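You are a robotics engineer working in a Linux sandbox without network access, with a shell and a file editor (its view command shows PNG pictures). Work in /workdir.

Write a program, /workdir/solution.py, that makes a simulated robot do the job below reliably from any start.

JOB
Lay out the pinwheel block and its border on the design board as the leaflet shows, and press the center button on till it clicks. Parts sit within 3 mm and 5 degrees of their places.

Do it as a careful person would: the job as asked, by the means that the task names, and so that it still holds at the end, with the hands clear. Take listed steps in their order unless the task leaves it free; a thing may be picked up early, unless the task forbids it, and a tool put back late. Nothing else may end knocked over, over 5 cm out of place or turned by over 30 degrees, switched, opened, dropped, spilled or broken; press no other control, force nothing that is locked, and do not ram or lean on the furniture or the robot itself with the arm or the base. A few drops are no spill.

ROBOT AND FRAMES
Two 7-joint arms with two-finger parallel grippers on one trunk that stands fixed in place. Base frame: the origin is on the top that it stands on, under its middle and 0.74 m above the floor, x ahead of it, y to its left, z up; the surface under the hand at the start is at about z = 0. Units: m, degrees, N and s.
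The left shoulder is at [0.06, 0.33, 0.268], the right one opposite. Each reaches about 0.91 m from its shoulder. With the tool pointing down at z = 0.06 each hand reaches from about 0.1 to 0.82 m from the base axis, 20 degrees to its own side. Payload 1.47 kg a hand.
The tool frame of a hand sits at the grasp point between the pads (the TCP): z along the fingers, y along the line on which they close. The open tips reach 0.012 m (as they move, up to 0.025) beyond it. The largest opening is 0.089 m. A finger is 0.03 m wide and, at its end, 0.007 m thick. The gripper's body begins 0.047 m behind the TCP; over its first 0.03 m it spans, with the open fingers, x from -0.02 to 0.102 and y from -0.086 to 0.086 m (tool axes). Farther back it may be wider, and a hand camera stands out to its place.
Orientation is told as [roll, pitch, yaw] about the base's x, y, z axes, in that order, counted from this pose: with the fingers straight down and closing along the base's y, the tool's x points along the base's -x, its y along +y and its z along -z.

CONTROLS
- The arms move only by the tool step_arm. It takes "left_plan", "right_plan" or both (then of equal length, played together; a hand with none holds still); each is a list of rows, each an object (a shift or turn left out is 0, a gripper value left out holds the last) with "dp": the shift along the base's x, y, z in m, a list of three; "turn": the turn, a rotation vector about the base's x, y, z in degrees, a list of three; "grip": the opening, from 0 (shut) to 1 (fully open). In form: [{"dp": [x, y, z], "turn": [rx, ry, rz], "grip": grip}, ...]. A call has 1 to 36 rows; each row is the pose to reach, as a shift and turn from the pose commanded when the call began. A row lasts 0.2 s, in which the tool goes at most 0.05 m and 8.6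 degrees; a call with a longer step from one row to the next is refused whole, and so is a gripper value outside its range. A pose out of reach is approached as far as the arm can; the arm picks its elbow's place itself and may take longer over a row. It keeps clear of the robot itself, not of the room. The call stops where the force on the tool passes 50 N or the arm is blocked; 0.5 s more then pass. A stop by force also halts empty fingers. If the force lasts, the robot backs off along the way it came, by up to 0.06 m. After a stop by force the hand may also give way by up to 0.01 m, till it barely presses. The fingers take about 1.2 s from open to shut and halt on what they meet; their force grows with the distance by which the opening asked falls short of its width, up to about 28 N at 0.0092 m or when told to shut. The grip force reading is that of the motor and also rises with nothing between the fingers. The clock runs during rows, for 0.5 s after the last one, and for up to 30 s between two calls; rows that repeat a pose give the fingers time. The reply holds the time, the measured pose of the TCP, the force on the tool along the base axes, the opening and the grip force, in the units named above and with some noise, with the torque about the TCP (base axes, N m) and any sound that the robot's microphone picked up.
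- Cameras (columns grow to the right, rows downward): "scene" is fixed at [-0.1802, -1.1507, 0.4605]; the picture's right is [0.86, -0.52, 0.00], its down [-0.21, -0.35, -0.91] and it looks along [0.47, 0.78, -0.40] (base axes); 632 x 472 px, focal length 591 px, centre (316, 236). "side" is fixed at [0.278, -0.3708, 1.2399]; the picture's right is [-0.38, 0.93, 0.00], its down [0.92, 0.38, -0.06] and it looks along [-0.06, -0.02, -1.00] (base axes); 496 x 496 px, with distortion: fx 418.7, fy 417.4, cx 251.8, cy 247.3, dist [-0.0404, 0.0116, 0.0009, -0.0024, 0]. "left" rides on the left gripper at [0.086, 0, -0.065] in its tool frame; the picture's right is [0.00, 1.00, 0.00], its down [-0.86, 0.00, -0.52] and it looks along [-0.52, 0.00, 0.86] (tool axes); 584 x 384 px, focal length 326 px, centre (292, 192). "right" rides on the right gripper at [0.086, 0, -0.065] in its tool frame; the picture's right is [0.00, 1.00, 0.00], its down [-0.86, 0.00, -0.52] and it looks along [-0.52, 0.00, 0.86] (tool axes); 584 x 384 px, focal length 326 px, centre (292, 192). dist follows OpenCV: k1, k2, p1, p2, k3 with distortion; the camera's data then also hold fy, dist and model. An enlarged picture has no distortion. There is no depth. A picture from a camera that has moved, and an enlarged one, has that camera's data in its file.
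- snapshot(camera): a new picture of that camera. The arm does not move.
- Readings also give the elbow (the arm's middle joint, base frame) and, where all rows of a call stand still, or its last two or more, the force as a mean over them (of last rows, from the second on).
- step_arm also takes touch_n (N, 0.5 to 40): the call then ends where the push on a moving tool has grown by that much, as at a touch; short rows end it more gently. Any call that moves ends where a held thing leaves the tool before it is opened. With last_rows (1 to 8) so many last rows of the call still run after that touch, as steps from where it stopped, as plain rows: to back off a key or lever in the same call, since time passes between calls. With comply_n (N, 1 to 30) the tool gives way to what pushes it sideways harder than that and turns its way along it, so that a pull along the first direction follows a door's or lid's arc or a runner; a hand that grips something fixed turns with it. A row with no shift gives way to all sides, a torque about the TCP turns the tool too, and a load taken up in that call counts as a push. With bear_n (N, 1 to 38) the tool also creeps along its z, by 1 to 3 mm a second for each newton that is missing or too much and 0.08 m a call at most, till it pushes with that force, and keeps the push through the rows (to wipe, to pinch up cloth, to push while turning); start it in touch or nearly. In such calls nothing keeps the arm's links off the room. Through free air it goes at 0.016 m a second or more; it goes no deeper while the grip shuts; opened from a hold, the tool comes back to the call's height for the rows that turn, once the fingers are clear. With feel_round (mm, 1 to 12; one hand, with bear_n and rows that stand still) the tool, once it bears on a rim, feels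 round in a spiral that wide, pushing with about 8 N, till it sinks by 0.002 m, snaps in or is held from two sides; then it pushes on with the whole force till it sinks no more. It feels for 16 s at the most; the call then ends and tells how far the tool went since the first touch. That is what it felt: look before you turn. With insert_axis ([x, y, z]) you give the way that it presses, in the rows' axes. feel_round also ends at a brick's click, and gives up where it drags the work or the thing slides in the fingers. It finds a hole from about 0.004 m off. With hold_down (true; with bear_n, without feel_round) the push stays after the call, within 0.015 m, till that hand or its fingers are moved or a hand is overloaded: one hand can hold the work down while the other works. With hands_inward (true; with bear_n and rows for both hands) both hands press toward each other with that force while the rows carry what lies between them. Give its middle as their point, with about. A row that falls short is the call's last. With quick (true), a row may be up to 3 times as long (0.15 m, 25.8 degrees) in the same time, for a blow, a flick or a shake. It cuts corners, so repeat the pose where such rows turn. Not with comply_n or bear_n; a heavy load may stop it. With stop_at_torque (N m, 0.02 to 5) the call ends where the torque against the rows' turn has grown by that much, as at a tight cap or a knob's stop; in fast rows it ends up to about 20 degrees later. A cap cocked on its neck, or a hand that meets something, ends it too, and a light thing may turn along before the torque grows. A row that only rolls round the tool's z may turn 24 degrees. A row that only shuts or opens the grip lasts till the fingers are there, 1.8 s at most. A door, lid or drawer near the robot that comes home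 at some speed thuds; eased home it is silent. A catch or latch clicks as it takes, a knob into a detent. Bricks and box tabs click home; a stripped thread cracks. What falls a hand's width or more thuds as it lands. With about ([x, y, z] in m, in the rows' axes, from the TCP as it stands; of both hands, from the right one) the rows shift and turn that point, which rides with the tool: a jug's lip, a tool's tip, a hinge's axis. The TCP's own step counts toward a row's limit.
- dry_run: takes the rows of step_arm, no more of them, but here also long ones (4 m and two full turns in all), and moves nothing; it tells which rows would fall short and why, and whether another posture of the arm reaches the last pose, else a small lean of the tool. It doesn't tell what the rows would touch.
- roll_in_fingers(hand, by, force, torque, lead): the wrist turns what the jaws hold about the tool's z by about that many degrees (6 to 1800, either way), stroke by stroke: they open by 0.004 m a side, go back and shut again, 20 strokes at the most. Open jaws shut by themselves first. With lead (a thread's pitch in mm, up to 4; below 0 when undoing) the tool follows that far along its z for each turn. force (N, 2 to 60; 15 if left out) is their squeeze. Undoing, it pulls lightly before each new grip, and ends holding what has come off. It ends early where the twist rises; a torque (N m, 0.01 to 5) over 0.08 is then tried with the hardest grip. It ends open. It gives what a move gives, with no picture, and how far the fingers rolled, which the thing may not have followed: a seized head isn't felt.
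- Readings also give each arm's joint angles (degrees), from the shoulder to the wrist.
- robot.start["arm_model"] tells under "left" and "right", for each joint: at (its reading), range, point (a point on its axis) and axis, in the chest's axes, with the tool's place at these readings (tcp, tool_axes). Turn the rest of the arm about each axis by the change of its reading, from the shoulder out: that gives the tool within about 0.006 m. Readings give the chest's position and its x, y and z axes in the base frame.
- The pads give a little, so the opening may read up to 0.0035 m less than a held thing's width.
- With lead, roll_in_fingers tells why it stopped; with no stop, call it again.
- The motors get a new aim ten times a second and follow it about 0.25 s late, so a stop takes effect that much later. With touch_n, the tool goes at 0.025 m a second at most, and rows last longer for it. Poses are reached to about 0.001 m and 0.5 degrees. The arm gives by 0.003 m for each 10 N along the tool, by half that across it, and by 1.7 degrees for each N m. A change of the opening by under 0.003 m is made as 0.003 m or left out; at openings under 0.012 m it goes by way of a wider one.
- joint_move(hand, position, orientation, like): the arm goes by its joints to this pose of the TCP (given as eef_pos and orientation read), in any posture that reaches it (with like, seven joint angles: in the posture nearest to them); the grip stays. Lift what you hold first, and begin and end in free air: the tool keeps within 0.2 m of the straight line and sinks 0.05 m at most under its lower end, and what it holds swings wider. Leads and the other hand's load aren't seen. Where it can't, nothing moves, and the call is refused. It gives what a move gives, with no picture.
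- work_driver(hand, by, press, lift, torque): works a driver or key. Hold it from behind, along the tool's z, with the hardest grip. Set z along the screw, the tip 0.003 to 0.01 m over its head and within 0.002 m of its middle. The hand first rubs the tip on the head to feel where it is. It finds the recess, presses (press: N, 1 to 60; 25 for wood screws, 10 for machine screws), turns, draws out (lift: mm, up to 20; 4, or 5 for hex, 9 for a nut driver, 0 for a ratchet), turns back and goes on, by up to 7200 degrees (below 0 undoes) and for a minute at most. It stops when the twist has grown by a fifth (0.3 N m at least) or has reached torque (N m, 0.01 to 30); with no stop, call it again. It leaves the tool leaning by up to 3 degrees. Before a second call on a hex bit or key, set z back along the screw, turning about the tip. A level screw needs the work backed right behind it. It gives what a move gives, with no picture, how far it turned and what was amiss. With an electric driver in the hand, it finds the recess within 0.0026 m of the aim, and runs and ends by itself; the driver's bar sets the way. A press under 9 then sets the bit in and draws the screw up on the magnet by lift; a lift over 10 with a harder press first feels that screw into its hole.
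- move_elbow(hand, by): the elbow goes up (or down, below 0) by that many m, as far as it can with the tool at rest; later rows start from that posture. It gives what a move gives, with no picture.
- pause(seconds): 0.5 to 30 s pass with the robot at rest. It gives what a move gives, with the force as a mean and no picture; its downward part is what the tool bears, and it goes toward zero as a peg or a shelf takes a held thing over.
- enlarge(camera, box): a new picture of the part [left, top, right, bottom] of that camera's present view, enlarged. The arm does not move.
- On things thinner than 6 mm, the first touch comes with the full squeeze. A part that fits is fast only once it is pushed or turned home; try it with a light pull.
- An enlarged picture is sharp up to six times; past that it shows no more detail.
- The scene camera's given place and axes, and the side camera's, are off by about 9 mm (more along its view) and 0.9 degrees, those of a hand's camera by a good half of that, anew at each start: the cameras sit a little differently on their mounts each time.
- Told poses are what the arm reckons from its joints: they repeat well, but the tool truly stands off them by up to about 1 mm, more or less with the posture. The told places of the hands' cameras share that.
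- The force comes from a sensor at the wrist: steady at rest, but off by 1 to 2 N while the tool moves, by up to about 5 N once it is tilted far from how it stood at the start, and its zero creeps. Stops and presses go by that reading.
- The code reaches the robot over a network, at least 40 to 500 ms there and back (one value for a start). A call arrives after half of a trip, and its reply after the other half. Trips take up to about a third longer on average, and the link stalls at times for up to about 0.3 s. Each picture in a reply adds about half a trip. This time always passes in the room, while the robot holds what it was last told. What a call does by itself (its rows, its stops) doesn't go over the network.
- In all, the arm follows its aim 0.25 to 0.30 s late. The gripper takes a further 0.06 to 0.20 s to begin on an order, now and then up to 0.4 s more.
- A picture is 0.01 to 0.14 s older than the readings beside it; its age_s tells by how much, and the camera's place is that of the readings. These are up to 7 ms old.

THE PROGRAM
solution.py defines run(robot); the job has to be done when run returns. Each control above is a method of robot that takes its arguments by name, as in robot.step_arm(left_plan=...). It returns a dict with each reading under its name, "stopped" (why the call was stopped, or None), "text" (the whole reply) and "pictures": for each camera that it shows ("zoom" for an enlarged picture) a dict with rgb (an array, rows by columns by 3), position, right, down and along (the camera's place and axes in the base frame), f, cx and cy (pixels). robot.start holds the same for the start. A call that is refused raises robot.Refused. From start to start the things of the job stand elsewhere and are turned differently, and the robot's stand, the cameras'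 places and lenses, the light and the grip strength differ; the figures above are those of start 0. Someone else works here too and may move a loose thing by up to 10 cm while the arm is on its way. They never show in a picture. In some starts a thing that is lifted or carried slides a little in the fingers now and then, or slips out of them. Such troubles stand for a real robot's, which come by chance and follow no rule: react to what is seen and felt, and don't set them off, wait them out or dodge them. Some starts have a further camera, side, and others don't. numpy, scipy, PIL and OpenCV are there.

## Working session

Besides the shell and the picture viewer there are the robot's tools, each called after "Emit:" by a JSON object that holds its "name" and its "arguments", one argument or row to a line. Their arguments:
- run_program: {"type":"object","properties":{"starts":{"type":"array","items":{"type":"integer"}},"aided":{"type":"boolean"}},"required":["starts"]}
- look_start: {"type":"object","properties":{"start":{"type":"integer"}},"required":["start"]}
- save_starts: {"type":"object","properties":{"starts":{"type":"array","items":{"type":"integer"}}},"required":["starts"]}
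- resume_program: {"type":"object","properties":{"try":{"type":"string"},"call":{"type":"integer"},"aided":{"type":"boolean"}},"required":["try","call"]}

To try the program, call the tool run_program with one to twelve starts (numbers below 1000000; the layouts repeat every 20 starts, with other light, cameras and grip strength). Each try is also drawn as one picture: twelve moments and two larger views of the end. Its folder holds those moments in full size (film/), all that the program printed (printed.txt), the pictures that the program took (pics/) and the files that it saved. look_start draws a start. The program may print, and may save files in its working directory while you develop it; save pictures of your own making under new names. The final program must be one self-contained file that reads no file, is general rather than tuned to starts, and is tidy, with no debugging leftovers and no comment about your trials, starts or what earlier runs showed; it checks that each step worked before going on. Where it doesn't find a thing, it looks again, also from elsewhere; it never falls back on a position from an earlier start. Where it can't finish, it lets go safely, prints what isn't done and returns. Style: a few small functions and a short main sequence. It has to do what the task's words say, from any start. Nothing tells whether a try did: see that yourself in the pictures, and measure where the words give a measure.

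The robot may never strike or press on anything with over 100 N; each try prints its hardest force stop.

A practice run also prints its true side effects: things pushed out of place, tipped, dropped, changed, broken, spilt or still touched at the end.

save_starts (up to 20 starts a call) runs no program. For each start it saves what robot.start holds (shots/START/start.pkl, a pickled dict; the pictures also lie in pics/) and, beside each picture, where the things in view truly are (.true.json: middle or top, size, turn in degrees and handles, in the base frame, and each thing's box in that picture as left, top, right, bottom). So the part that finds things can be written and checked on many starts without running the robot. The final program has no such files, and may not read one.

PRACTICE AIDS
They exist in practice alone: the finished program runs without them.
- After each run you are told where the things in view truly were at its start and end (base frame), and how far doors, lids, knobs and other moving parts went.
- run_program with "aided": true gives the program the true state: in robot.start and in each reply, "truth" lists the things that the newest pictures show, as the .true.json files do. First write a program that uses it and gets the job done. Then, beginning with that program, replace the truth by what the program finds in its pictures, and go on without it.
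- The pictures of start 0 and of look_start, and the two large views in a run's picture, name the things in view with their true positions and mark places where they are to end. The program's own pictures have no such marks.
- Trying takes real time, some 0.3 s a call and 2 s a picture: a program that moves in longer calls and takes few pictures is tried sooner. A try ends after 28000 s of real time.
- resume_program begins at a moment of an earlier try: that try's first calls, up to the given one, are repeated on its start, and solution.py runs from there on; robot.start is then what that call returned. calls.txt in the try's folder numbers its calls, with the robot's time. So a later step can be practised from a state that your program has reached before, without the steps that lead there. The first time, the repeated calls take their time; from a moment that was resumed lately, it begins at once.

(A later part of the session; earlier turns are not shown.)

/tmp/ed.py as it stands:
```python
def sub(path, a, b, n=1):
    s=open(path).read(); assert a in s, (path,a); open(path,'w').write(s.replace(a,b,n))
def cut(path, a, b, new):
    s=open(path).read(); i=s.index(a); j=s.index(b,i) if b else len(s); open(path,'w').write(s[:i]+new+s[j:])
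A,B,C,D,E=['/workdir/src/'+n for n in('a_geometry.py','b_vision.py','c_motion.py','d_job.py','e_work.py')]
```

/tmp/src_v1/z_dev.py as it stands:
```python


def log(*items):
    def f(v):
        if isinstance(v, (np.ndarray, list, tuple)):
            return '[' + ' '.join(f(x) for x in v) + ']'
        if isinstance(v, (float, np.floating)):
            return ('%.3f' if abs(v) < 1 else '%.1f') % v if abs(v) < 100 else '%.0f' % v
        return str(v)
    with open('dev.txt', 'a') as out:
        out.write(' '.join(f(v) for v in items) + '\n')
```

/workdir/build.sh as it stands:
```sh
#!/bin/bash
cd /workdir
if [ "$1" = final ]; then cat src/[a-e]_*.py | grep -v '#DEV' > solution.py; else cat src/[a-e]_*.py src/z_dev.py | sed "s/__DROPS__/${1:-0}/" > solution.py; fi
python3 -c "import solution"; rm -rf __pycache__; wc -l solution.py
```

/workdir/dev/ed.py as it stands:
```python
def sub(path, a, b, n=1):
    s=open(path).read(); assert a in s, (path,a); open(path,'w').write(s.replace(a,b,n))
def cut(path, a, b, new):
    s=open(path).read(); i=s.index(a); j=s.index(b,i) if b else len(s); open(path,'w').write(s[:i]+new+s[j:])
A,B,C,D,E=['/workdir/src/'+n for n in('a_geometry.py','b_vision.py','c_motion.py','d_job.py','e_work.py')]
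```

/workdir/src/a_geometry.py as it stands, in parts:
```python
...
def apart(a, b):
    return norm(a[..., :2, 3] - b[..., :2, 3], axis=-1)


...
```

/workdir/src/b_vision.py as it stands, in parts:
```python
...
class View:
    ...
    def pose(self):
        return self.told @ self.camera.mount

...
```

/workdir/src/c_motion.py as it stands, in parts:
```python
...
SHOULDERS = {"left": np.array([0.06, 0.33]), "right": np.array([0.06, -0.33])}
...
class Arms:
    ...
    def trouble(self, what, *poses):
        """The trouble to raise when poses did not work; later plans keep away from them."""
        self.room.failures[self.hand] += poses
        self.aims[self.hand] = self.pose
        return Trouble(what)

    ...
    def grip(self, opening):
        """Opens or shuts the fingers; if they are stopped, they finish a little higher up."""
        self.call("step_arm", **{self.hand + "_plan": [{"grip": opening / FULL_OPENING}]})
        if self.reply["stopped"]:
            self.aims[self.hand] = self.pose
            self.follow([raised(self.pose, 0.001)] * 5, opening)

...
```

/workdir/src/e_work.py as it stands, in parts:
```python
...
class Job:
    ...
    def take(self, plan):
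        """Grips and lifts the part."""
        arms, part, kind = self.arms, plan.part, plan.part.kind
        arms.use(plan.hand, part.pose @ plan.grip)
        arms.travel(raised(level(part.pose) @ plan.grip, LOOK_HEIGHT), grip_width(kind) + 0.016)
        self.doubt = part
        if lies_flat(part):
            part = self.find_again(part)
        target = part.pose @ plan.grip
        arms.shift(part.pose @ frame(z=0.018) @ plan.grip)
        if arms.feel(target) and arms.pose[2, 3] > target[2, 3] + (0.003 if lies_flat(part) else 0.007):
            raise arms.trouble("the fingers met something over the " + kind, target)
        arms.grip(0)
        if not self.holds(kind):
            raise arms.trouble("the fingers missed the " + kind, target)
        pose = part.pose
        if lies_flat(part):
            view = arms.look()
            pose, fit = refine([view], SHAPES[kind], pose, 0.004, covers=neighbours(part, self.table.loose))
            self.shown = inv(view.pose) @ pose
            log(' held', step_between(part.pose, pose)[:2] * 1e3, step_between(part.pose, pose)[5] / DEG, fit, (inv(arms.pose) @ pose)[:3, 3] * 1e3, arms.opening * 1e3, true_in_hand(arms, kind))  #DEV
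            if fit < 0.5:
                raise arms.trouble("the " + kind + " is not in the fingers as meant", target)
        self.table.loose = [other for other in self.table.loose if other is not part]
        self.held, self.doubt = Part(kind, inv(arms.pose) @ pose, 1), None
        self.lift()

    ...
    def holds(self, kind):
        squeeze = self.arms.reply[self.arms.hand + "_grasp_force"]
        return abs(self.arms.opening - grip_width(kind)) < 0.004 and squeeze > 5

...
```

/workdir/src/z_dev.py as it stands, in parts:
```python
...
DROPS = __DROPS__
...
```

```bash
cd /workdir && n=$(grep -n "does not go into" runs/033_start4/dev.txt | cut -d: -f1); sed -n "$((n-85)),$((n+45))p" runs/033_start4/dev.txt | grep -v "  J \|STOP\|swing" | cut -c1-200; grep -B3 "slid in" runs/033_start*/dev.txt | grep "sight" | cut -c1-200
```

```text
 51  sink [0.01 0.25 -0.07] 0.50
 52   board [0.02 0.00] 0.08 0.79
 52  sits black triangle 3 1.1 0.73
 52 black triangle 2 right 0.40 [0.39 -0.28 -0.00] [0.34 9.4 93.3 0.00] [0.40 44.3 133 0.00] 402
 53  look [0.78 0.25] 0.82
 54  held [0.11 -0.26] 0.31 0.97 [0.11 0.20 -36.6] 14.8 [13.5 -9.9 -24.6 0.40 [74.0 70.0 23.0]]
 55  sight [0.05 -0.15] -0.03 0.80 -1.2 0.88 [14.2 -10.6 -24.8 0.10 [74.0 70.0 23.0]]
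 55   board [-0.34 -0.06] -0.01 0.88
 55  sink [0.64 -0.14 4.6] 0.40
 55  sink [0.14 -0.14 2.2] 0.80
 55  sink [0.14 -0.04 2.1] 0.50
 56  sight [0.62 -0.07] -0.16 0.67 -1.5 0.77 [13.3 -10.3 -25.8 360 [74.0 70.0 23.0]]
 56   board [-0.06 -0.07] -0.10 0.88
 56  sink [0.05 -0.01 3.5] 0.50
 56  sink [0.25 -0.01 3.2] 0.40
 57  sight [0.82 -0.03] -0.38 0.71 -1.5 0.78 [13.5 -10.8 -25.6 0.40 [74.0 70.0 23.0]]
 57   board [0.31 -0.05] 0.05 0.86
 57  sink [0.62 -0.14 3.7] 1.3
 57  sink [0.22 -0.14 3.7] 1.8
 58  sight [0.85 -0.09] -0.30 0.71 -1.6 0.76 [13.4 -10.3 -25.3 360 [74.0 70.0 23.0]]
 58   board [0.12 0.36] -0.03 0.85
 58  sink [0.47 0.50 3.6] 0.80
 58  sink [0.37 0.50 3.7] 1.1
 59  sight [0.83 -0.11] -0.23 0.70 -1.7 0.78 [13.9 -10.7 -25.5 360 [74.0 70.0 23.0]]
 59   board [0.02 -0.40] 0.05 0.82
 59  sink [-0.18 0.46 3.0] 0.60
 59  sink [-0.18 0.46 3.0] 0.70
 60  sight [0.82 -0.09] -0.48 0.76 -1.3 0.77 [13.5 -10.2 -25.7 360 [74.0 70.0 23.0]]
 60   board [-0.08 -0.10] 0.03 0.83
 60  sink [0.31 0.27 3.3] 0.70
 60  sink [0.21 0.27 3.3] 0.50
 61  sight [0.84 -0.05] -0.57 0.75 -1.3 0.78 [13.8 -11.0 -25.9 360 [74.0 70.0 23.0]]
 61   board [-0.04 0.06] 0.00 0.82
 61  sink [0.02 0.30 3.6] 0.10
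 61  sink [-0.08 0.30 3.6] 0.20
 62  sight [0.84 -0.09] -0.57 0.73 -1.7 0.78 [13.8 -10.3 -25.2 0.40 [74.0 70.0 23.0]]
 62   board [0.35 -0.04] 0.04 0.82
 62  sink [-0.09 -0.56 3.9] 0.70
 62  sink [-0.19 -0.56 3.9] 0.80
 63  sight [0.83 -0.08] -0.40 0.73 -3.9 0.80 [14.2 -10.0 -25.5 360 [74.0 70.0 23.0]]
 63   board [-0.20 0.20] 0.01 0.79
 63  sink [0.02 -0.25 3.0] 0.10
 63  sink [0.22 -0.15 2.2] 0.50
 63  sink [0.22 -0.15 2.1] 0.30
 64  sight [0.77 -0.08] -0.48 0.74 -1.5 0.77 [14.0 -10.2 -25.6 360 [74.0 70.0 23.0]]
 64   board [-0.16 -0.23] 0.00 0.80
 64  sink [0.36 0.36 2.3] 0.60
 64  sink [0.36 0.36 2.2] 0.70
 65  sight [0.81 -0.07] -0.56 0.75 -1.3 0.82 [13.2 -10.6 -25.2 360 [74.0 70.0 23.0]]
 65   board [0.35 -0.00] -0.02 0.79
 65  sink [0.03 1.1 3.5] 0.10
 65  sink [0.13 1.1 3.3] 0.70
 66  sight [0.88 -0.04] -1.0 0.80 -0.87 0.79 [13.2 -10.0 -25.8 360 [74.0 70.0 23.0]]
 66   board [-0.82 -0.54] 0.01 0.78
 66  sink [0.33 0.06 3.5] 0.80
 66  sink [0.33 0.16 3.4] 0.90
 66 TROUBLE the black triangle does not go into its place 
 66  aside [0.47 -0.29] 0.05
 78   board [-1.8 1.9] -0.74 0.78
 78   board [-1.5 1.9] -0.81 0.85
 78 survey [377 1.9] -2.8 [0.54 0.09] 10 [0.73 0.85 0.86] 7
 78 black triangle 2 right 1.1 [0.47 -0.29 -0.00] [0.41 5.6 309 0.00] [0.40 44.4 313 0.00] 608
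 79  look [0.25 -2.5] 0.85
 80  held [-0.80 -0.83] -0.09 1.0 [-0.29 -0.88 -36.4] 14.8 [-14.7 10.4 -24.4 180 [74.0 70.0 23.0]]
 81  sight [0.11 0.06] 0.01 0.97 -0.93 0.97 [-14.6 10.6 -25.4 180 [74.0 70.0 23.0]]
 81   board [-0.49 -2.4] 0.02 0.86
 81  sink [0.08 -0.04 -0.07] 0.90
 82   board [0.37 0.21] 0.08 0.81
 82  sits black triangle 2 0.93 0.64
 82 orange strip 1 left 1.0 [0.33 0.36 -0.00] [0.27 5.3 176 -0.00] [0.39 -35.5 213 0.00] 645
 83  look [-0.86 -0.35] 0.98
 84  held [-0.14 0.14] 0.06 1.0 [-0.14 0.00 -36.4] 14.8 [0.55 -0.18 -24.4 90.3 [50.0 151 23.0]]
 85  sight [-0.11 0.06] 0.00 0.98 0.41 1.0 [0.34 0.55 -25.1 89.8 [50.0 151 23.0]]
runs/033_start11/dev.txt- 93  sight [-2.4 -2.8] -0.74 0.89 8.2 0.99 [150 141 -10.0 135 [50.0 50.0 23.0]]
runs/033_start11/dev.txt- 96  sight [-1.8 1.6] 0.25 0.85 4.5 0.89 [148 145 -11.6 45.5 [50.0 50.0 23.0]]
runs/033_start39/dev.txt- 68  sight [-1.6 0.20] 0.51 0.88 4.4 0.91 [-9.6 13.0 -29.5 165 [74.0 70.0 23.0]]
runs/033_start39/dev.txt- 92  sight [-1.1 1.3] -8.1 0.58 -6.3 0.70 [-2.6 0.53 -30.0 41.8 [50.0 151 23.0]]
runs/033_start4/dev.txt- 19  sight [-1.3 -0.46] -1.5 0.74 -2.2 0.94 [13.9 -9.6 -27.0 195 [70.0 74.0 23.0]]
runs/033_start6/dev.txt- 18  sight [0.68 -0.78] 4.1 0.82 1.6 0.94 [12.2 -11.9 -23.0 184 [70.0 74.0 23.0]]
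runs/033_start6/dev.txt- 21  sight [-1.3 -0.13] 0.08 0.88 -3.8 1.0 [-7.9 -13.1 -28.1 105 [70.0 74.0 23.0]]
runs/033_start6/dev.txt- 99  sight [-1.6 1.1] -0.29 0.73 -1.3 0.79 [3.3 0.08 -31.8 285 [50.0 50.0 23.0]]
runs/033_start6/dev.txt-103  sight [-1.6 1.3] -0.07 0.73 -6.6 1.0 [4.0 -0.04 -32.5 165 [50.0 50.0 23.0]]
```

```bash
cd /workdir && python3 - <<'EOF'
exec(open('/workdir/dev/ed.py').read())
sub(E,'''        arms.grip(0)
        if not self.holds(kind):
            raise arms.trouble("the fingers missed''','''        dev_miss(self, part, target)  #DEV
        arms.grip(0)
        if not self.holds(kind):
            raise arms.trouble("the fingers missed''')
open('/workdir/src/z_dev.py','a').write('''

MISSED = []


def dev_miss(job, part, target):
    near = min(norm(part.pose[:2, 3] - s) for s in SHOULDERS.values())
    if DROPS > 0 and (near < 0.2 or part.pose[0, 3] > 0.56) and all(apart(part.pose, p) > 0.02 for p in MISSED):
        MISSED.append(part.pose)
        raise job.arms.trouble('dev miss', target)
''')
EOF
./build.sh 0.08
```

```text
1371 solution.py
```

Emit:
{"name": "run_program", "arguments": {
  "starts": [6,17,19,15],
  "aided": true
}}

```text
start 6: the program ran to its end; ended at 1090 s after 763 calls; force stops 0; side effects: none; picture: runs/034_start6/film.png
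truly, at the start (base frame, m): design board middle [0.303, -0.342, 0.014], turned -94.0 degrees; red triangle patch middle [0.049, -0.206, 0.012], turned 44.0 degrees; red triangle patch middle [0.247, -0.109, 0.012], turned 127.0 degrees; red triangle patch middle [0.366, -0.08, 0.012], turned -89.0 degrees; red triangle patch middle [0.384, -0.037, 0.012], turned 82.0 degrees; black triangle patch middle [0.234, -0.553, 0.012], turned -75.0 degrees; black triangle patch middle [0.013, -0.467, 0.012], turned 160.0 degrees; black triangle patch middle [0.603, -0.693, 0.012], turned 173.0 degrees; black triangle patch middle [0.344, -0.571, 0.012], turned 67.0 degrees; orange border strip middle [0.227, 0.024, 0.012], turned -95.0 degrees; orange border strip middle [0.202, 0.151, 0.012], turned -76.0 degrees; orange border strip middle [0.131, -0.666, 0.012], turned 85.0 degrees; orange border strip middle [0.261, -0.74, 0.012], turned -89.0 degrees; black corner square middle [0.521, 0.026, 0.012], turned -145.0 degrees; black corner square middle [0.522, 0.186, 0.012], turned 112.0 degrees; black corner square middle [0.436, -0.687, 0.012], turned -104.0 degrees
truly, at the end (base frame, m): design board middle [0.303, -0.341, 0.014], turned -94.0 degrees; red triangle patch middle [0.259, -0.375, 0.021], turned 176.0 degrees; red triangle patch middle [0.268, -0.299, 0.021], turned 86.0 degrees; red triangle patch middle [0.338, -0.384, 0.021], turned -94.0 degrees; red triangle patch middle [0.346, -0.306, 0.021], turned -4.0 degrees; black triangle patch middle [0.262, -0.379, 0.021], turned 176.0 degrees; black triangle patch middle [0.34, -0.381, 0.021], turned -94.0 degrees; black triangle patch middle [0.344, -0.303, 0.021], turned -4.0 degrees; black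 triangle patch middle [0.265, -0.3, 0.021], turned 86.0 degrees; orange border strip middle [0.404, -0.348, 0.021], turned -4.0 degrees; orange border strip middle [0.311, -0.24, 0.021], turned -94.0 degrees; orange border strip middle [0.296, -0.443, 0.021], turned 86.0 degrees; orange border strip middle [0.202, -0.333, 0.021], turned -4.0 degrees; black corner square middle [0.412, -0.248, 0.021], turned -94.0 degrees; black corner square middle [0.194, -0.435, 0.021], turned 175.0 degrees; black corner square middle [0.397, -0.45, 0.021], turned -94.0 degrees
Trouble: dev drop
Trouble: dev miss
Trouble: dev drop
Trouble: dev miss
Trouble: dev miss
Trouble: dev miss
Trouble: the black triangle slid in the fingers
Trouble: dev drop
Trouble: the orange strip slid in the fingers
Trouble: the part slipped out of the fingers
Trouble: dev miss
Done: all parts sit in their places and the button clicked.

start 17: the program ran to its end; ended at 1142 s after 721 calls; force stops 0; side effects: none; picture: runs/034_start17/film.png
truly, at the start (base frame, m): design board middle [0.273, -0.044, 0.014], turned -84.0 degrees; red triangle patch middle [0.072, 0.212, 0.012], turned -5.0 degrees; red triangle patch middle [0.217, 0.17, 0.012], turned 90.0 degrees; red triangle patch middle [0.387, 0.183, 0.012], turned -87.0 degrees; red triangle patch middle [0.592, 0.393, 0.012], turned -138.0 degrees; black triangle patch middle [0.238, -0.271, 0.012], turned -93.0 degrees; black triangle patch middle [0.234, -0.282, 0.012], turned 80.0 degrees; black triangle patch middle [0.414, -0.273, 0.012], turned -99.0 degrees; black triangle patch middle [0.347, -0.277, 0.012], turned 73.0 degrees; orange border strip middle [0.248, 0.288, 0.012], turned -90.0 degrees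; orange border strip middle [0.207, 0.424, 0.012], turned 64.0 degrees; orange border strip middle [0.27, -0.372, 0.012], turned -91.0 degrees; orange border strip middle [0.244, -0.46, 0.012], turned -85.0 degrees; black corner square middle [0.48, 0.363, 0.012], turned -73.0 degrees; black corner square middle [0.374, 0.365, 0.012], turned 35.0 degrees; black corner square middle [0.615, -0.305, 0.012], turned -158.0 degrees
truly, at the end (base frame, m): design board middle [0.273, -0.044, 0.014], turned -84.0 degrees; red triangle patch middle [0.315, -0.081, 0.021], turned -84.0 degrees; red triangle patch middle [0.232, -0.007, 0.021], turned 96.0 degrees; red triangle patch middle [0.237, -0.085, 0.021], turned -174.0 degrees; red triangle patch middle [0.31, -0.002, 0.021], turned 6.0 degrees; black triangle patch middle [0.24, -0.088, 0.021], turned -174.0 degrees; black triangle patch middle [0.229, -0.011, 0.021], turned 96.0 degrees; black triangle patch middle [0.318, -0.078, 0.021], turned -84.0 degrees; black triangle patch middle [0.307, 0.0, 0.021], turned 6.0 degrees; orange border strip middle [0.264, 0.057, 0.021], turned -84.0 degrees; orange border strip middle [0.173, -0.053, 0.021], turned -174.0 degrees; orange border strip middle [0.375, -0.034, 0.021], turned -174.0 degrees; orange border strip middle [0.284, -0.145, 0.021], turned -84.0 degrees; black corner square middle [0.364, 0.067, 0.021], turned -85.0 degrees; black corner square middle [0.162, 0.048, 0.021], turned 6.0 degrees; black corner square middle [0.183, -0.155, 0.021], turned 6.0 degrees
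Trouble: dev drop
Trouble: the fingers met something over the red triangle
Trouble: dev miss
Trouble: dev miss
Trouble: dev miss
Trouble: dev miss
Trouble: dev miss
Trouble: dev miss
Trouble: dev miss
Done: all parts sit in their places and the button clicked.

start 19: the program ran to its end; ended at 1132 s after 662 calls; force stops 0; side effects: none; picture: runs/034_start19/film.png
truly, at the start (base frame, m): design board middle [0.317, 0.071, 0.014], turned -83.0 degrees; red triangle patch middle [0.207, 0.289, 0.012], turned -112.0 degrees; red triangle patch middle [0.239, 0.332, 0.012], turned 88.0 degrees; red triangle patch middle [0.362, 0.322, 0.012], turned -90.0 degrees; red triangle patch middle [0.423, 0.325, 0.012], turned 103.0 degrees; black triangle patch middle [0.286, -0.14, 0.012], turned -87.0 degrees; black triangle patch middle [0.102, -0.159, 0.012], turned -16.0 degrees; black triangle patch middle [0.434, -0.154, 0.012], turned -81.0 degrees; black triangle patch middle [0.587, -0.279, 0.012], turned 40.0 degrees; orange border strip middle [0.171, 0.415, 0.012], turned -88.0 degrees; orange border strip middle [0.551, 0.495, 0.012], turned -26.0 degrees; orange border strip middle [0.296, -0.258, 0.012], turned -113.0 degrees; orange border strip middle [0.223, -0.364, 0.012], turned 93.0 degrees; black corner square middle [0.32, 0.494, 0.012], turned -177.0 degrees; black corner square middle [0.231, 0.534, 0.012], turned 166.0 degrees; black corner square middle [0.554, -0.168, 0.012], turned 125.0 degrees
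truly, at the end (base frame, m): design board middle [0.316, 0.071, 0.014], turned -83.0 degrees; red triangle patch middle [0.281, 0.029, 0.021], turned -173.0 degrees; red triangle patch middle [0.352, 0.113, 0.021], turned 7.0 degrees; red triangle patch middle [0.358, 0.036, 0.021], turned -83.0 degrees; red triangle patch middle [0.274, 0.106, 0.021], turned 97.0 degrees; black triangle patch middle [0.283, 0.026, 0.021], turned -173.0 degrees; black triangle patch middle [0.361, 0.038, 0.021], turned -83.0 degrees; black triangle patch middle [0.348, 0.115, 0.021], turned 7.0 degrees; black triangle patch middle [0.271, 0.103, 0.021], turned 97.0 degrees; orange border strip middle [0.303, 0.171, 0.021], turned -83.0 degrees; orange border strip middle [0.417, 0.083, 0.021], turned 7.0 degrees; orange border strip middle [0.328, -0.029, 0.021], turned -83.0 degrees; orange border strip middle [0.216, 0.058, 0.021], turned -173.0 degrees; black corner square middle [0.203, 0.159, 0.021], turned -173.0 degrees; black corner square middle [0.404, 0.184, 0.021], turned -173.0 degrees; black corner square middle [0.429, -0.017, 0.021], turned 97.0 degrees
Trouble: dev miss
Trouble: dev miss
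Trouble: dev miss
Trouble: dev miss
Trouble: dev drop
Trouble: dev miss
Trouble: the arm fell short of its aim
Trouble: dev miss
Trouble: the orange strip slid in the fingers
Trouble: dev drop
Done: all parts sit in their places and the button clicked.

start 15: the program ran to its end; ended at 1153 s after 789 calls; force stops 0; side effects: none; picture: runs/034_start15/film.png
truly, at the start (base frame, m): design board middle [0.316, -0.001, 0.014], turned -91.0 degrees; red triangle patch middle [0.25, 0.251, 0.012], turned -83.0 degrees; red triangle patch middle [0.322, 0.263, 0.012], turned 90.0 degrees; red triangle patch middle [0.431, 0.229, 0.012], turned -102.0 degrees; red triangle patch middle [0.428, 0.263, 0.012], turned 96.0 degrees; black triangle patch middle [0.284, -0.208, 0.012], turned -74.0 degrees; black triangle patch middle [0.232, -0.241, 0.012], turned 91.0 degrees; black triangle patch middle [0.524, -0.204, 0.012], turned 39.0 degrees; black triangle patch middle [0.402, -0.221, 0.012], turned 79.0 degrees; orange border strip middle [0.332, 0.349, 0.012], turned -95.0 degrees; orange border strip middle [0.241, 0.496, 0.012], turned -99.0 degrees; orange border strip middle [0.229, -0.329, 0.012], turned -90.0 degrees; orange border strip middle [0.265, -0.411, 0.012], turned -92.0 degrees; black corner square middle [0.572, 0.417, 0.012], turned 7.0 degrees; black corner square middle [0.467, 0.442, 0.012], turned 141.0 degrees; black corner square middle [0.435, -0.336, 0.012], turned -108.0 degrees
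truly, at the end (base frame, m): design board middle [0.317, -0.001, 0.014], turned -91.0 degrees; red triangle patch middle [0.275, -0.038, 0.021], turned 179.0 degrees; red triangle patch middle [0.358, 0.036, 0.021], turned -1.0 degrees; red triangle patch middle [0.354, -0.041, 0.021], turned -91.0 degrees; red triangle patch middle [0.279, 0.041, 0.021], turned 89.0 degrees; black triangle patch middle [0.356, -0.039, 0.021], turned -91.0 degrees; black triangle patch middle [0.277, 0.037, 0.021], turned 89.0 degrees; black triangle patch middle [0.355, 0.039, 0.021], turned -1.0 degrees; black triangle patch middle [0.278, -0.04, 0.021], turned 179.0 degrees; orange border strip middle [0.418, -0.001, 0.021], turned 180.0 degrees; orange border strip middle [0.318, 0.101, 0.021], turned -91.0 degrees; orange border strip middle [0.215, 0.001, 0.021], turned -1.0 degrees; orange border strip middle [0.316, -0.102, 0.021], turned -91.0 degrees; black corner square middle [0.217, 0.102, 0.021], turned -1.0 degrees; black corner square middle [0.419, 0.1, 0.021], turned 89.0 degrees; black corner square middle [0.214, -0.101, 0.021], turned -91.0 degrees
Trouble: dev miss
Trouble: dev miss
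Trouble: dev miss
Trouble: dev drop
Trouble: dev drop
Trouble: dev drop
Trouble: dev miss
Trouble: the black square slid in the fingers
Trouble: dev miss
Trouble: dev drop
Trouble: dev miss
Trouble: dev miss
Done: all parts sit in their places and the button clicked.
```

```bash
cd /workdir && grep -B6 -A8 "fell short" runs/034_start19/dev.txt | cut -c1-330; ./build.sh final; grep -n "DEV\|log(\|Spy\|dev_\|truth\|open(" solution.py; awk 'length>120{print FILENAME": "FNR}' solution.py; python3 -m pyflakes solution.py 2>&1 | head; md5sum solution.py; diff final_030.py solution.py
```

```text
 84  held [0.36 -0.79] 0.56 1.0 [5.6 -0.83 -40.3] 14.8 [-0.58 0.42 -30.9 60.4 [50.0 151 23.0]]
 84   J right [0.42 69.2 0.08 57.1 21.0] [-49 -23 123 125 3 54 125] [0.00 -0.19 0.52]
 84   short [-2.0 -7.0 -0.30 -0.72 0.99 0.71] her arm; short by 0.007 m and 0.0 degrees)
right joints allow a turn about the tool's z of: [0.0, 0.0]
chest position: [0.0, 0.0, 0.268]
chest axes: [[1.0, 0.0, 0.0], [0.0, 1.0, 0.0], [0.0, 0.0, 1.0]] {'right hand out of reach, approached as far as the arm can': 'row 2 (row 2: the arm would meet the other arm; short by 0.007 m and 0.0 degrees)'}
 84 TROUBLE the arm fell short of its aim 
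 84   J right [0.28 34.2 0.08 54.9 20.8] [-14 -22 61 154 5 51 129] [-0.01 -0.26 0.55]
 84   STOP stopped in row 14 (right hand): the force on the tool changed by as much as was asked; the commanded pose now lies on the row's line, as far along as the tool got
 84  aside [0.29 -0.18] 0.09
 84 orange strip 2 right 0.38 [0.29 -0.18 0.00] [0.27 32.4 103 -0.00] [0.42 68.1 104 -0.00] 718
 84   J right [0.27 32.3 0.12 103 -0.00] [10 -32 24 164 17 47 64] [-0.06 -0.33 0.54]
 85  look [0.16 0.19] 0.99
 86  held [1.5 0.22] 0.43 1.0 [-0.65 -1.4 -36.4] 14.4 [0.16 1.4 -24.4 15.0 [50.0 151 23.0]]
 86   J right [0.42 68.2 0.08 103 0.20] [20 6 47 139 -7 36 82] [0.11 -0.27 0.56]
1277 solution.py
232:        red, blue = np.log(pixels[:, 0] / pixels[:, 1]), np.log(pixels[:, 1] / pixels[:, 2])
288:            red, yellow = np.log(r / g), np.log(g / b)
python3.13: No module named pyflakes
d99886d03a9d59d8f59f54760666b611  solution.py
440c440,441
<     radius, low, high = (BUTTON_RADIUS, 0, BUTTON_TOP) if kind == "button" else (KNOB_RADIUS, PART_TOP, KNOB_TOP)
---
>     knob, button = (KNOB_RADIUS, PART_TOP + 0.001, KNOB_TOP - 0.001), (BUTTON_RADIUS, 0, BUTTON_TOP - 0.002)
>     radius, low, high = button if kind == "button" else knob
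442c443
<     inner, outer = (np.c_[ring * (radius + d), np.where(facing, low, high - 0.002)] for d in (-0.001, 0.001))
---
>     inner, outer = (np.c_[ring * (radius + d), np.where(facing, low, high)] for d in (-0.001, 0.001))
458,459c459,460
< def find_parts(view, kind, board, covers):
<     """The parts of that kind that the view shows lying flat on the table."""
---
> def guess_poses(view, kind, board, covers):
>     """Rough poses of the parts of that kind that the view shows lying flat on the table."""
469,470c470,471
<         trials = spot @ frame(*grid(near, near, 0, np.arange(0, 360 / shape.symmetry, 6) * DEG))
<         fits = colour_fit([view], shape, trials, covers)
---
>         guesses = spot @ frame(*grid(near, near, 0, np.arange(0, 360 / shape.symmetry, 6) * DEG))
>         fits = colour_fit([view], shape, guesses, covers)
472,473c473,504
<             pose, edge_fit = refine([view], shape, trials[fits.argmax()], 0.004, covers=covers)
<             yield Part(kind, pose, (edge_fit + fits.max()) / 2)
---
>             yield guesses[fits.argmax()]
> 
> 
> def measure(view, kind, guess, covers):
>     pose, edge_fit = refine([view], SHAPES[kind], guess, 0.004, covers=covers)
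>     return Part(kind, pose, (edge_fit + colour_fit([view], SHAPES[kind], np.array([guess, pose]), covers).max()) / 2)
> 
> 
> def distinct(parts):
>     """The part that fits best at each spot, best first."""
>     kept = []
>     for part in sorted(parts, key=lambda part: -part.fit):
>         if all(apart(part.pose, other.pose) > 0.025 for other in kept):
>             kept.append(part)
>     return kept
> 
> 
> def neighbours(part, others):
>     """The solids of the patches that lie so near that they may blend with the part's outline."""
>     near = [other for other in others if other.kind != "button" and 0.025 < apart(part.pose, other.pose) < 0.1]
>     return [solid for other in near for solid in solids(other.kind, other.pose)]
> 
> 
> def find_parts(view, kinds, board, covers):
>     """The parts of these kinds that the view shows lying flat on the table, alone or side by side."""
>     guesses = [(kind, guess) for kind in kinds for guess in guess_poses(view, kind, board, covers)]
>     parts = [measure(view, kind, guess, covers) for kind, guess in guesses]
>     best = distinct(parts)
>     for part, (kind, guess) in zip(parts, guesses):
>         yield part
>         if part.fit < 0.9 and neighbours(part, best):
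>             yield measure(view, kind, guess, covers + neighbours(part, best))
485c516,517
<         if fits.max() < 0.55:
---
>         knob = carry(middle, np.array([(0, 0, KNOB_TOP)]))[None]
>         if fits.max() < 0.55 or sum(view.sample(view.free(covers), knob)[0, 0] for view in views) < 1.5:
523a556,566
> def some_ways(a, b):
>     """Many ways between two states: the straight one, bent ones, and some by the open ground ahead."""
>     chance, ends = np.random.default_rng(0), np.array([a, b])
>     bent = a + (b - a) * np.sort(chance.uniform(-0.2, 1.2, (400, 2, 5)).clip(0, 1), axis=1)
>     bent[..., :2] += chance.normal(0, (0.09, 0.2), (400, 2, 2))
>     wide = np.tile(ends, (200, 1, 1))
>     wide[..., :3] += ((0.36, 0, 0.25) - ends[:, :3]) * chance.uniform(-0.4, 1, (200, 2, 3)).clip(0)
>     vias = np.concatenate([np.linspace(a, b, 4)[None, 1:3], bent, wide])
>     return through(np.insert(vias, [0, 2], ends, axis=1), 20)
> 
> 
584,590c627,628
<         """Poses, one a row, along the easiest of many ways between two poses."""
<         a, b = polar(hand, start), polar(hand, end)
<         chance = np.random.default_rng(0)
<         vias = a + (b - a) * np.sort(chance.uniform(-0.2, 1.2, (400, 2, 5)).clip(0, 1), axis=1)
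<         vias[..., :2] += chance.normal(0, (0.09, 0.2), (400, 2, 2))
<         vias[0] = np.linspace(a, b, 4)[1:3]
<         ways = through(np.concatenate([np.tile(a, (400, 1, 1)), vias, np.tile(b, (400, 1, 1))], axis=1), 20)
---
>         """Poses, one a row, along the easiest of many ways between two poses; None if none is clear."""
>         ways = some_ways(polar(hand, start), polar(hand, end))
593,595c631,634
<         best = ((rows * (1 + strain[:, 1:])).sum(1) + strain.max(1)).argmin()
<         if strain[best].max() > max(TOO_HARD, *strain[best, [0, -1]]) + 5:
<             raise Trouble("there is no clear way for the arm")
---
>         clear = strain.max(1) < max(TOO_HARD, *strain[0, [0, -1]]) + 5
>         if not clear.any():
>             return None
>         best = np.where(clear, (rows * (1 + strain[:, 1:])).sum(1) + strain.max(1), np.inf).argmin()
658,660c697,699
<     def trouble(self, what, pose):
<         """The trouble to raise when a pose did not work; later plans keep away from that pose."""
<         self.room.failures[self.hand].append(pose)
---
>     def trouble(self, what, *poses):
>         """The trouble to raise when poses did not work; later plans keep away from them."""
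>         self.room.failures[self.hand] += poses
673a713,715
>     def can_reach(self, end):
>         return self.room.route(self.hand, self.aims[self.hand], end) is not None
> 
675c717,720
<         self.go([*self.room.route(self.hand, self.aims[self.hand], end, load)[:-1], end], opening)
---
>         way = self.room.route(self.hand, self.aims[self.hand], end, load)
>         if way is None:
>             raise self.trouble("there is no clear way for the arm", self.pose, end)
>         self.go([*way[:-1], end], opening)
748c793
< SURE = 0.7                  # the fit from which a part counts as found
---
> SURE, LIKELY = 0.7, 0.58    # the fits from which a part counts as found, and as worth a closer look
816c861,862
<             arms.travel(poses[(cost + effort(arms.hand, arms.pose, poses)).argmin()], 0)
---
>             ranked = poses[(cost + effort(arms.hand, arms.pose, poses)).argsort()]
>             arms.travel(next(filter(arms.can_reach, ranked), ranked[0]), 0)
836c882
<         self.note_loose(views)
---
>         self.note_loose(views, least=SURE if self.surveys == 1 else LIKELY)
870c916
<         return offset < 0.0026 and clear > 0.5
---
>         return offset < 0.0026 and clear > 0.33
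885c931
<     def note_loose(self, views, fallen=()):
---
>     def note_loose(self, views, fallen=(), least=SURE):
888c934
<         seen = [part for view in views for kind in kinds for part in find_parts(view, kind, self.board, covers)]
---
>         seen = [part for view in views for part in find_parts(view, kinds, self.board, covers)]
894,896c940,941
<         for part in sorted([*seen, *fallen], key=lambda part: -part.fit):
<             alone = all(apart(part.pose, other.pose) > 0.025 for other in self.loose)
<             if part.fit >= SURE and alone and self.unseen(part.kind) > 0:
---
>         for part in distinct([*seen, *fallen]):
>             if part.fit >= least and self.unseen(part.kind) > 0:
916a962
>         self.stale = True
1040c1086
<             pose, fit = refine([view], SHAPES[kind], pose, 0.004)
---
>             pose, fit = refine([view], SHAPES[kind], pose, 0.004, covers=neighbours(part, self.table.loose))
1083,1084c1129,1130
<         if fit < 0.5 or sunk or apart(pose, gripped) > 0.0015 or not self.holds(kind):
<             raise Trouble("the " + kind + " slid in the fingers")
---
>         if fit < 0.5 or sunk or apart(pose, gripped) > 0.001 or not self.holds(kind):
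>             raise self.arms.trouble("the " + kind + " slid in the fingers", view.hand)
1170d1215
<         self.table.search(part.kind, part.pose[:2, 3])
1171a1217
>         self.table.search(part.kind, part.pose[:2, 3])
```

```bash
cd /workdir && cp solution.py final_035.py && rm -rf src_bak_035 && cp -r src src_bak_035 && md5sum solution.py
```

```text
d99886d03a9d59d8f59f54760666b611  solution.py
```

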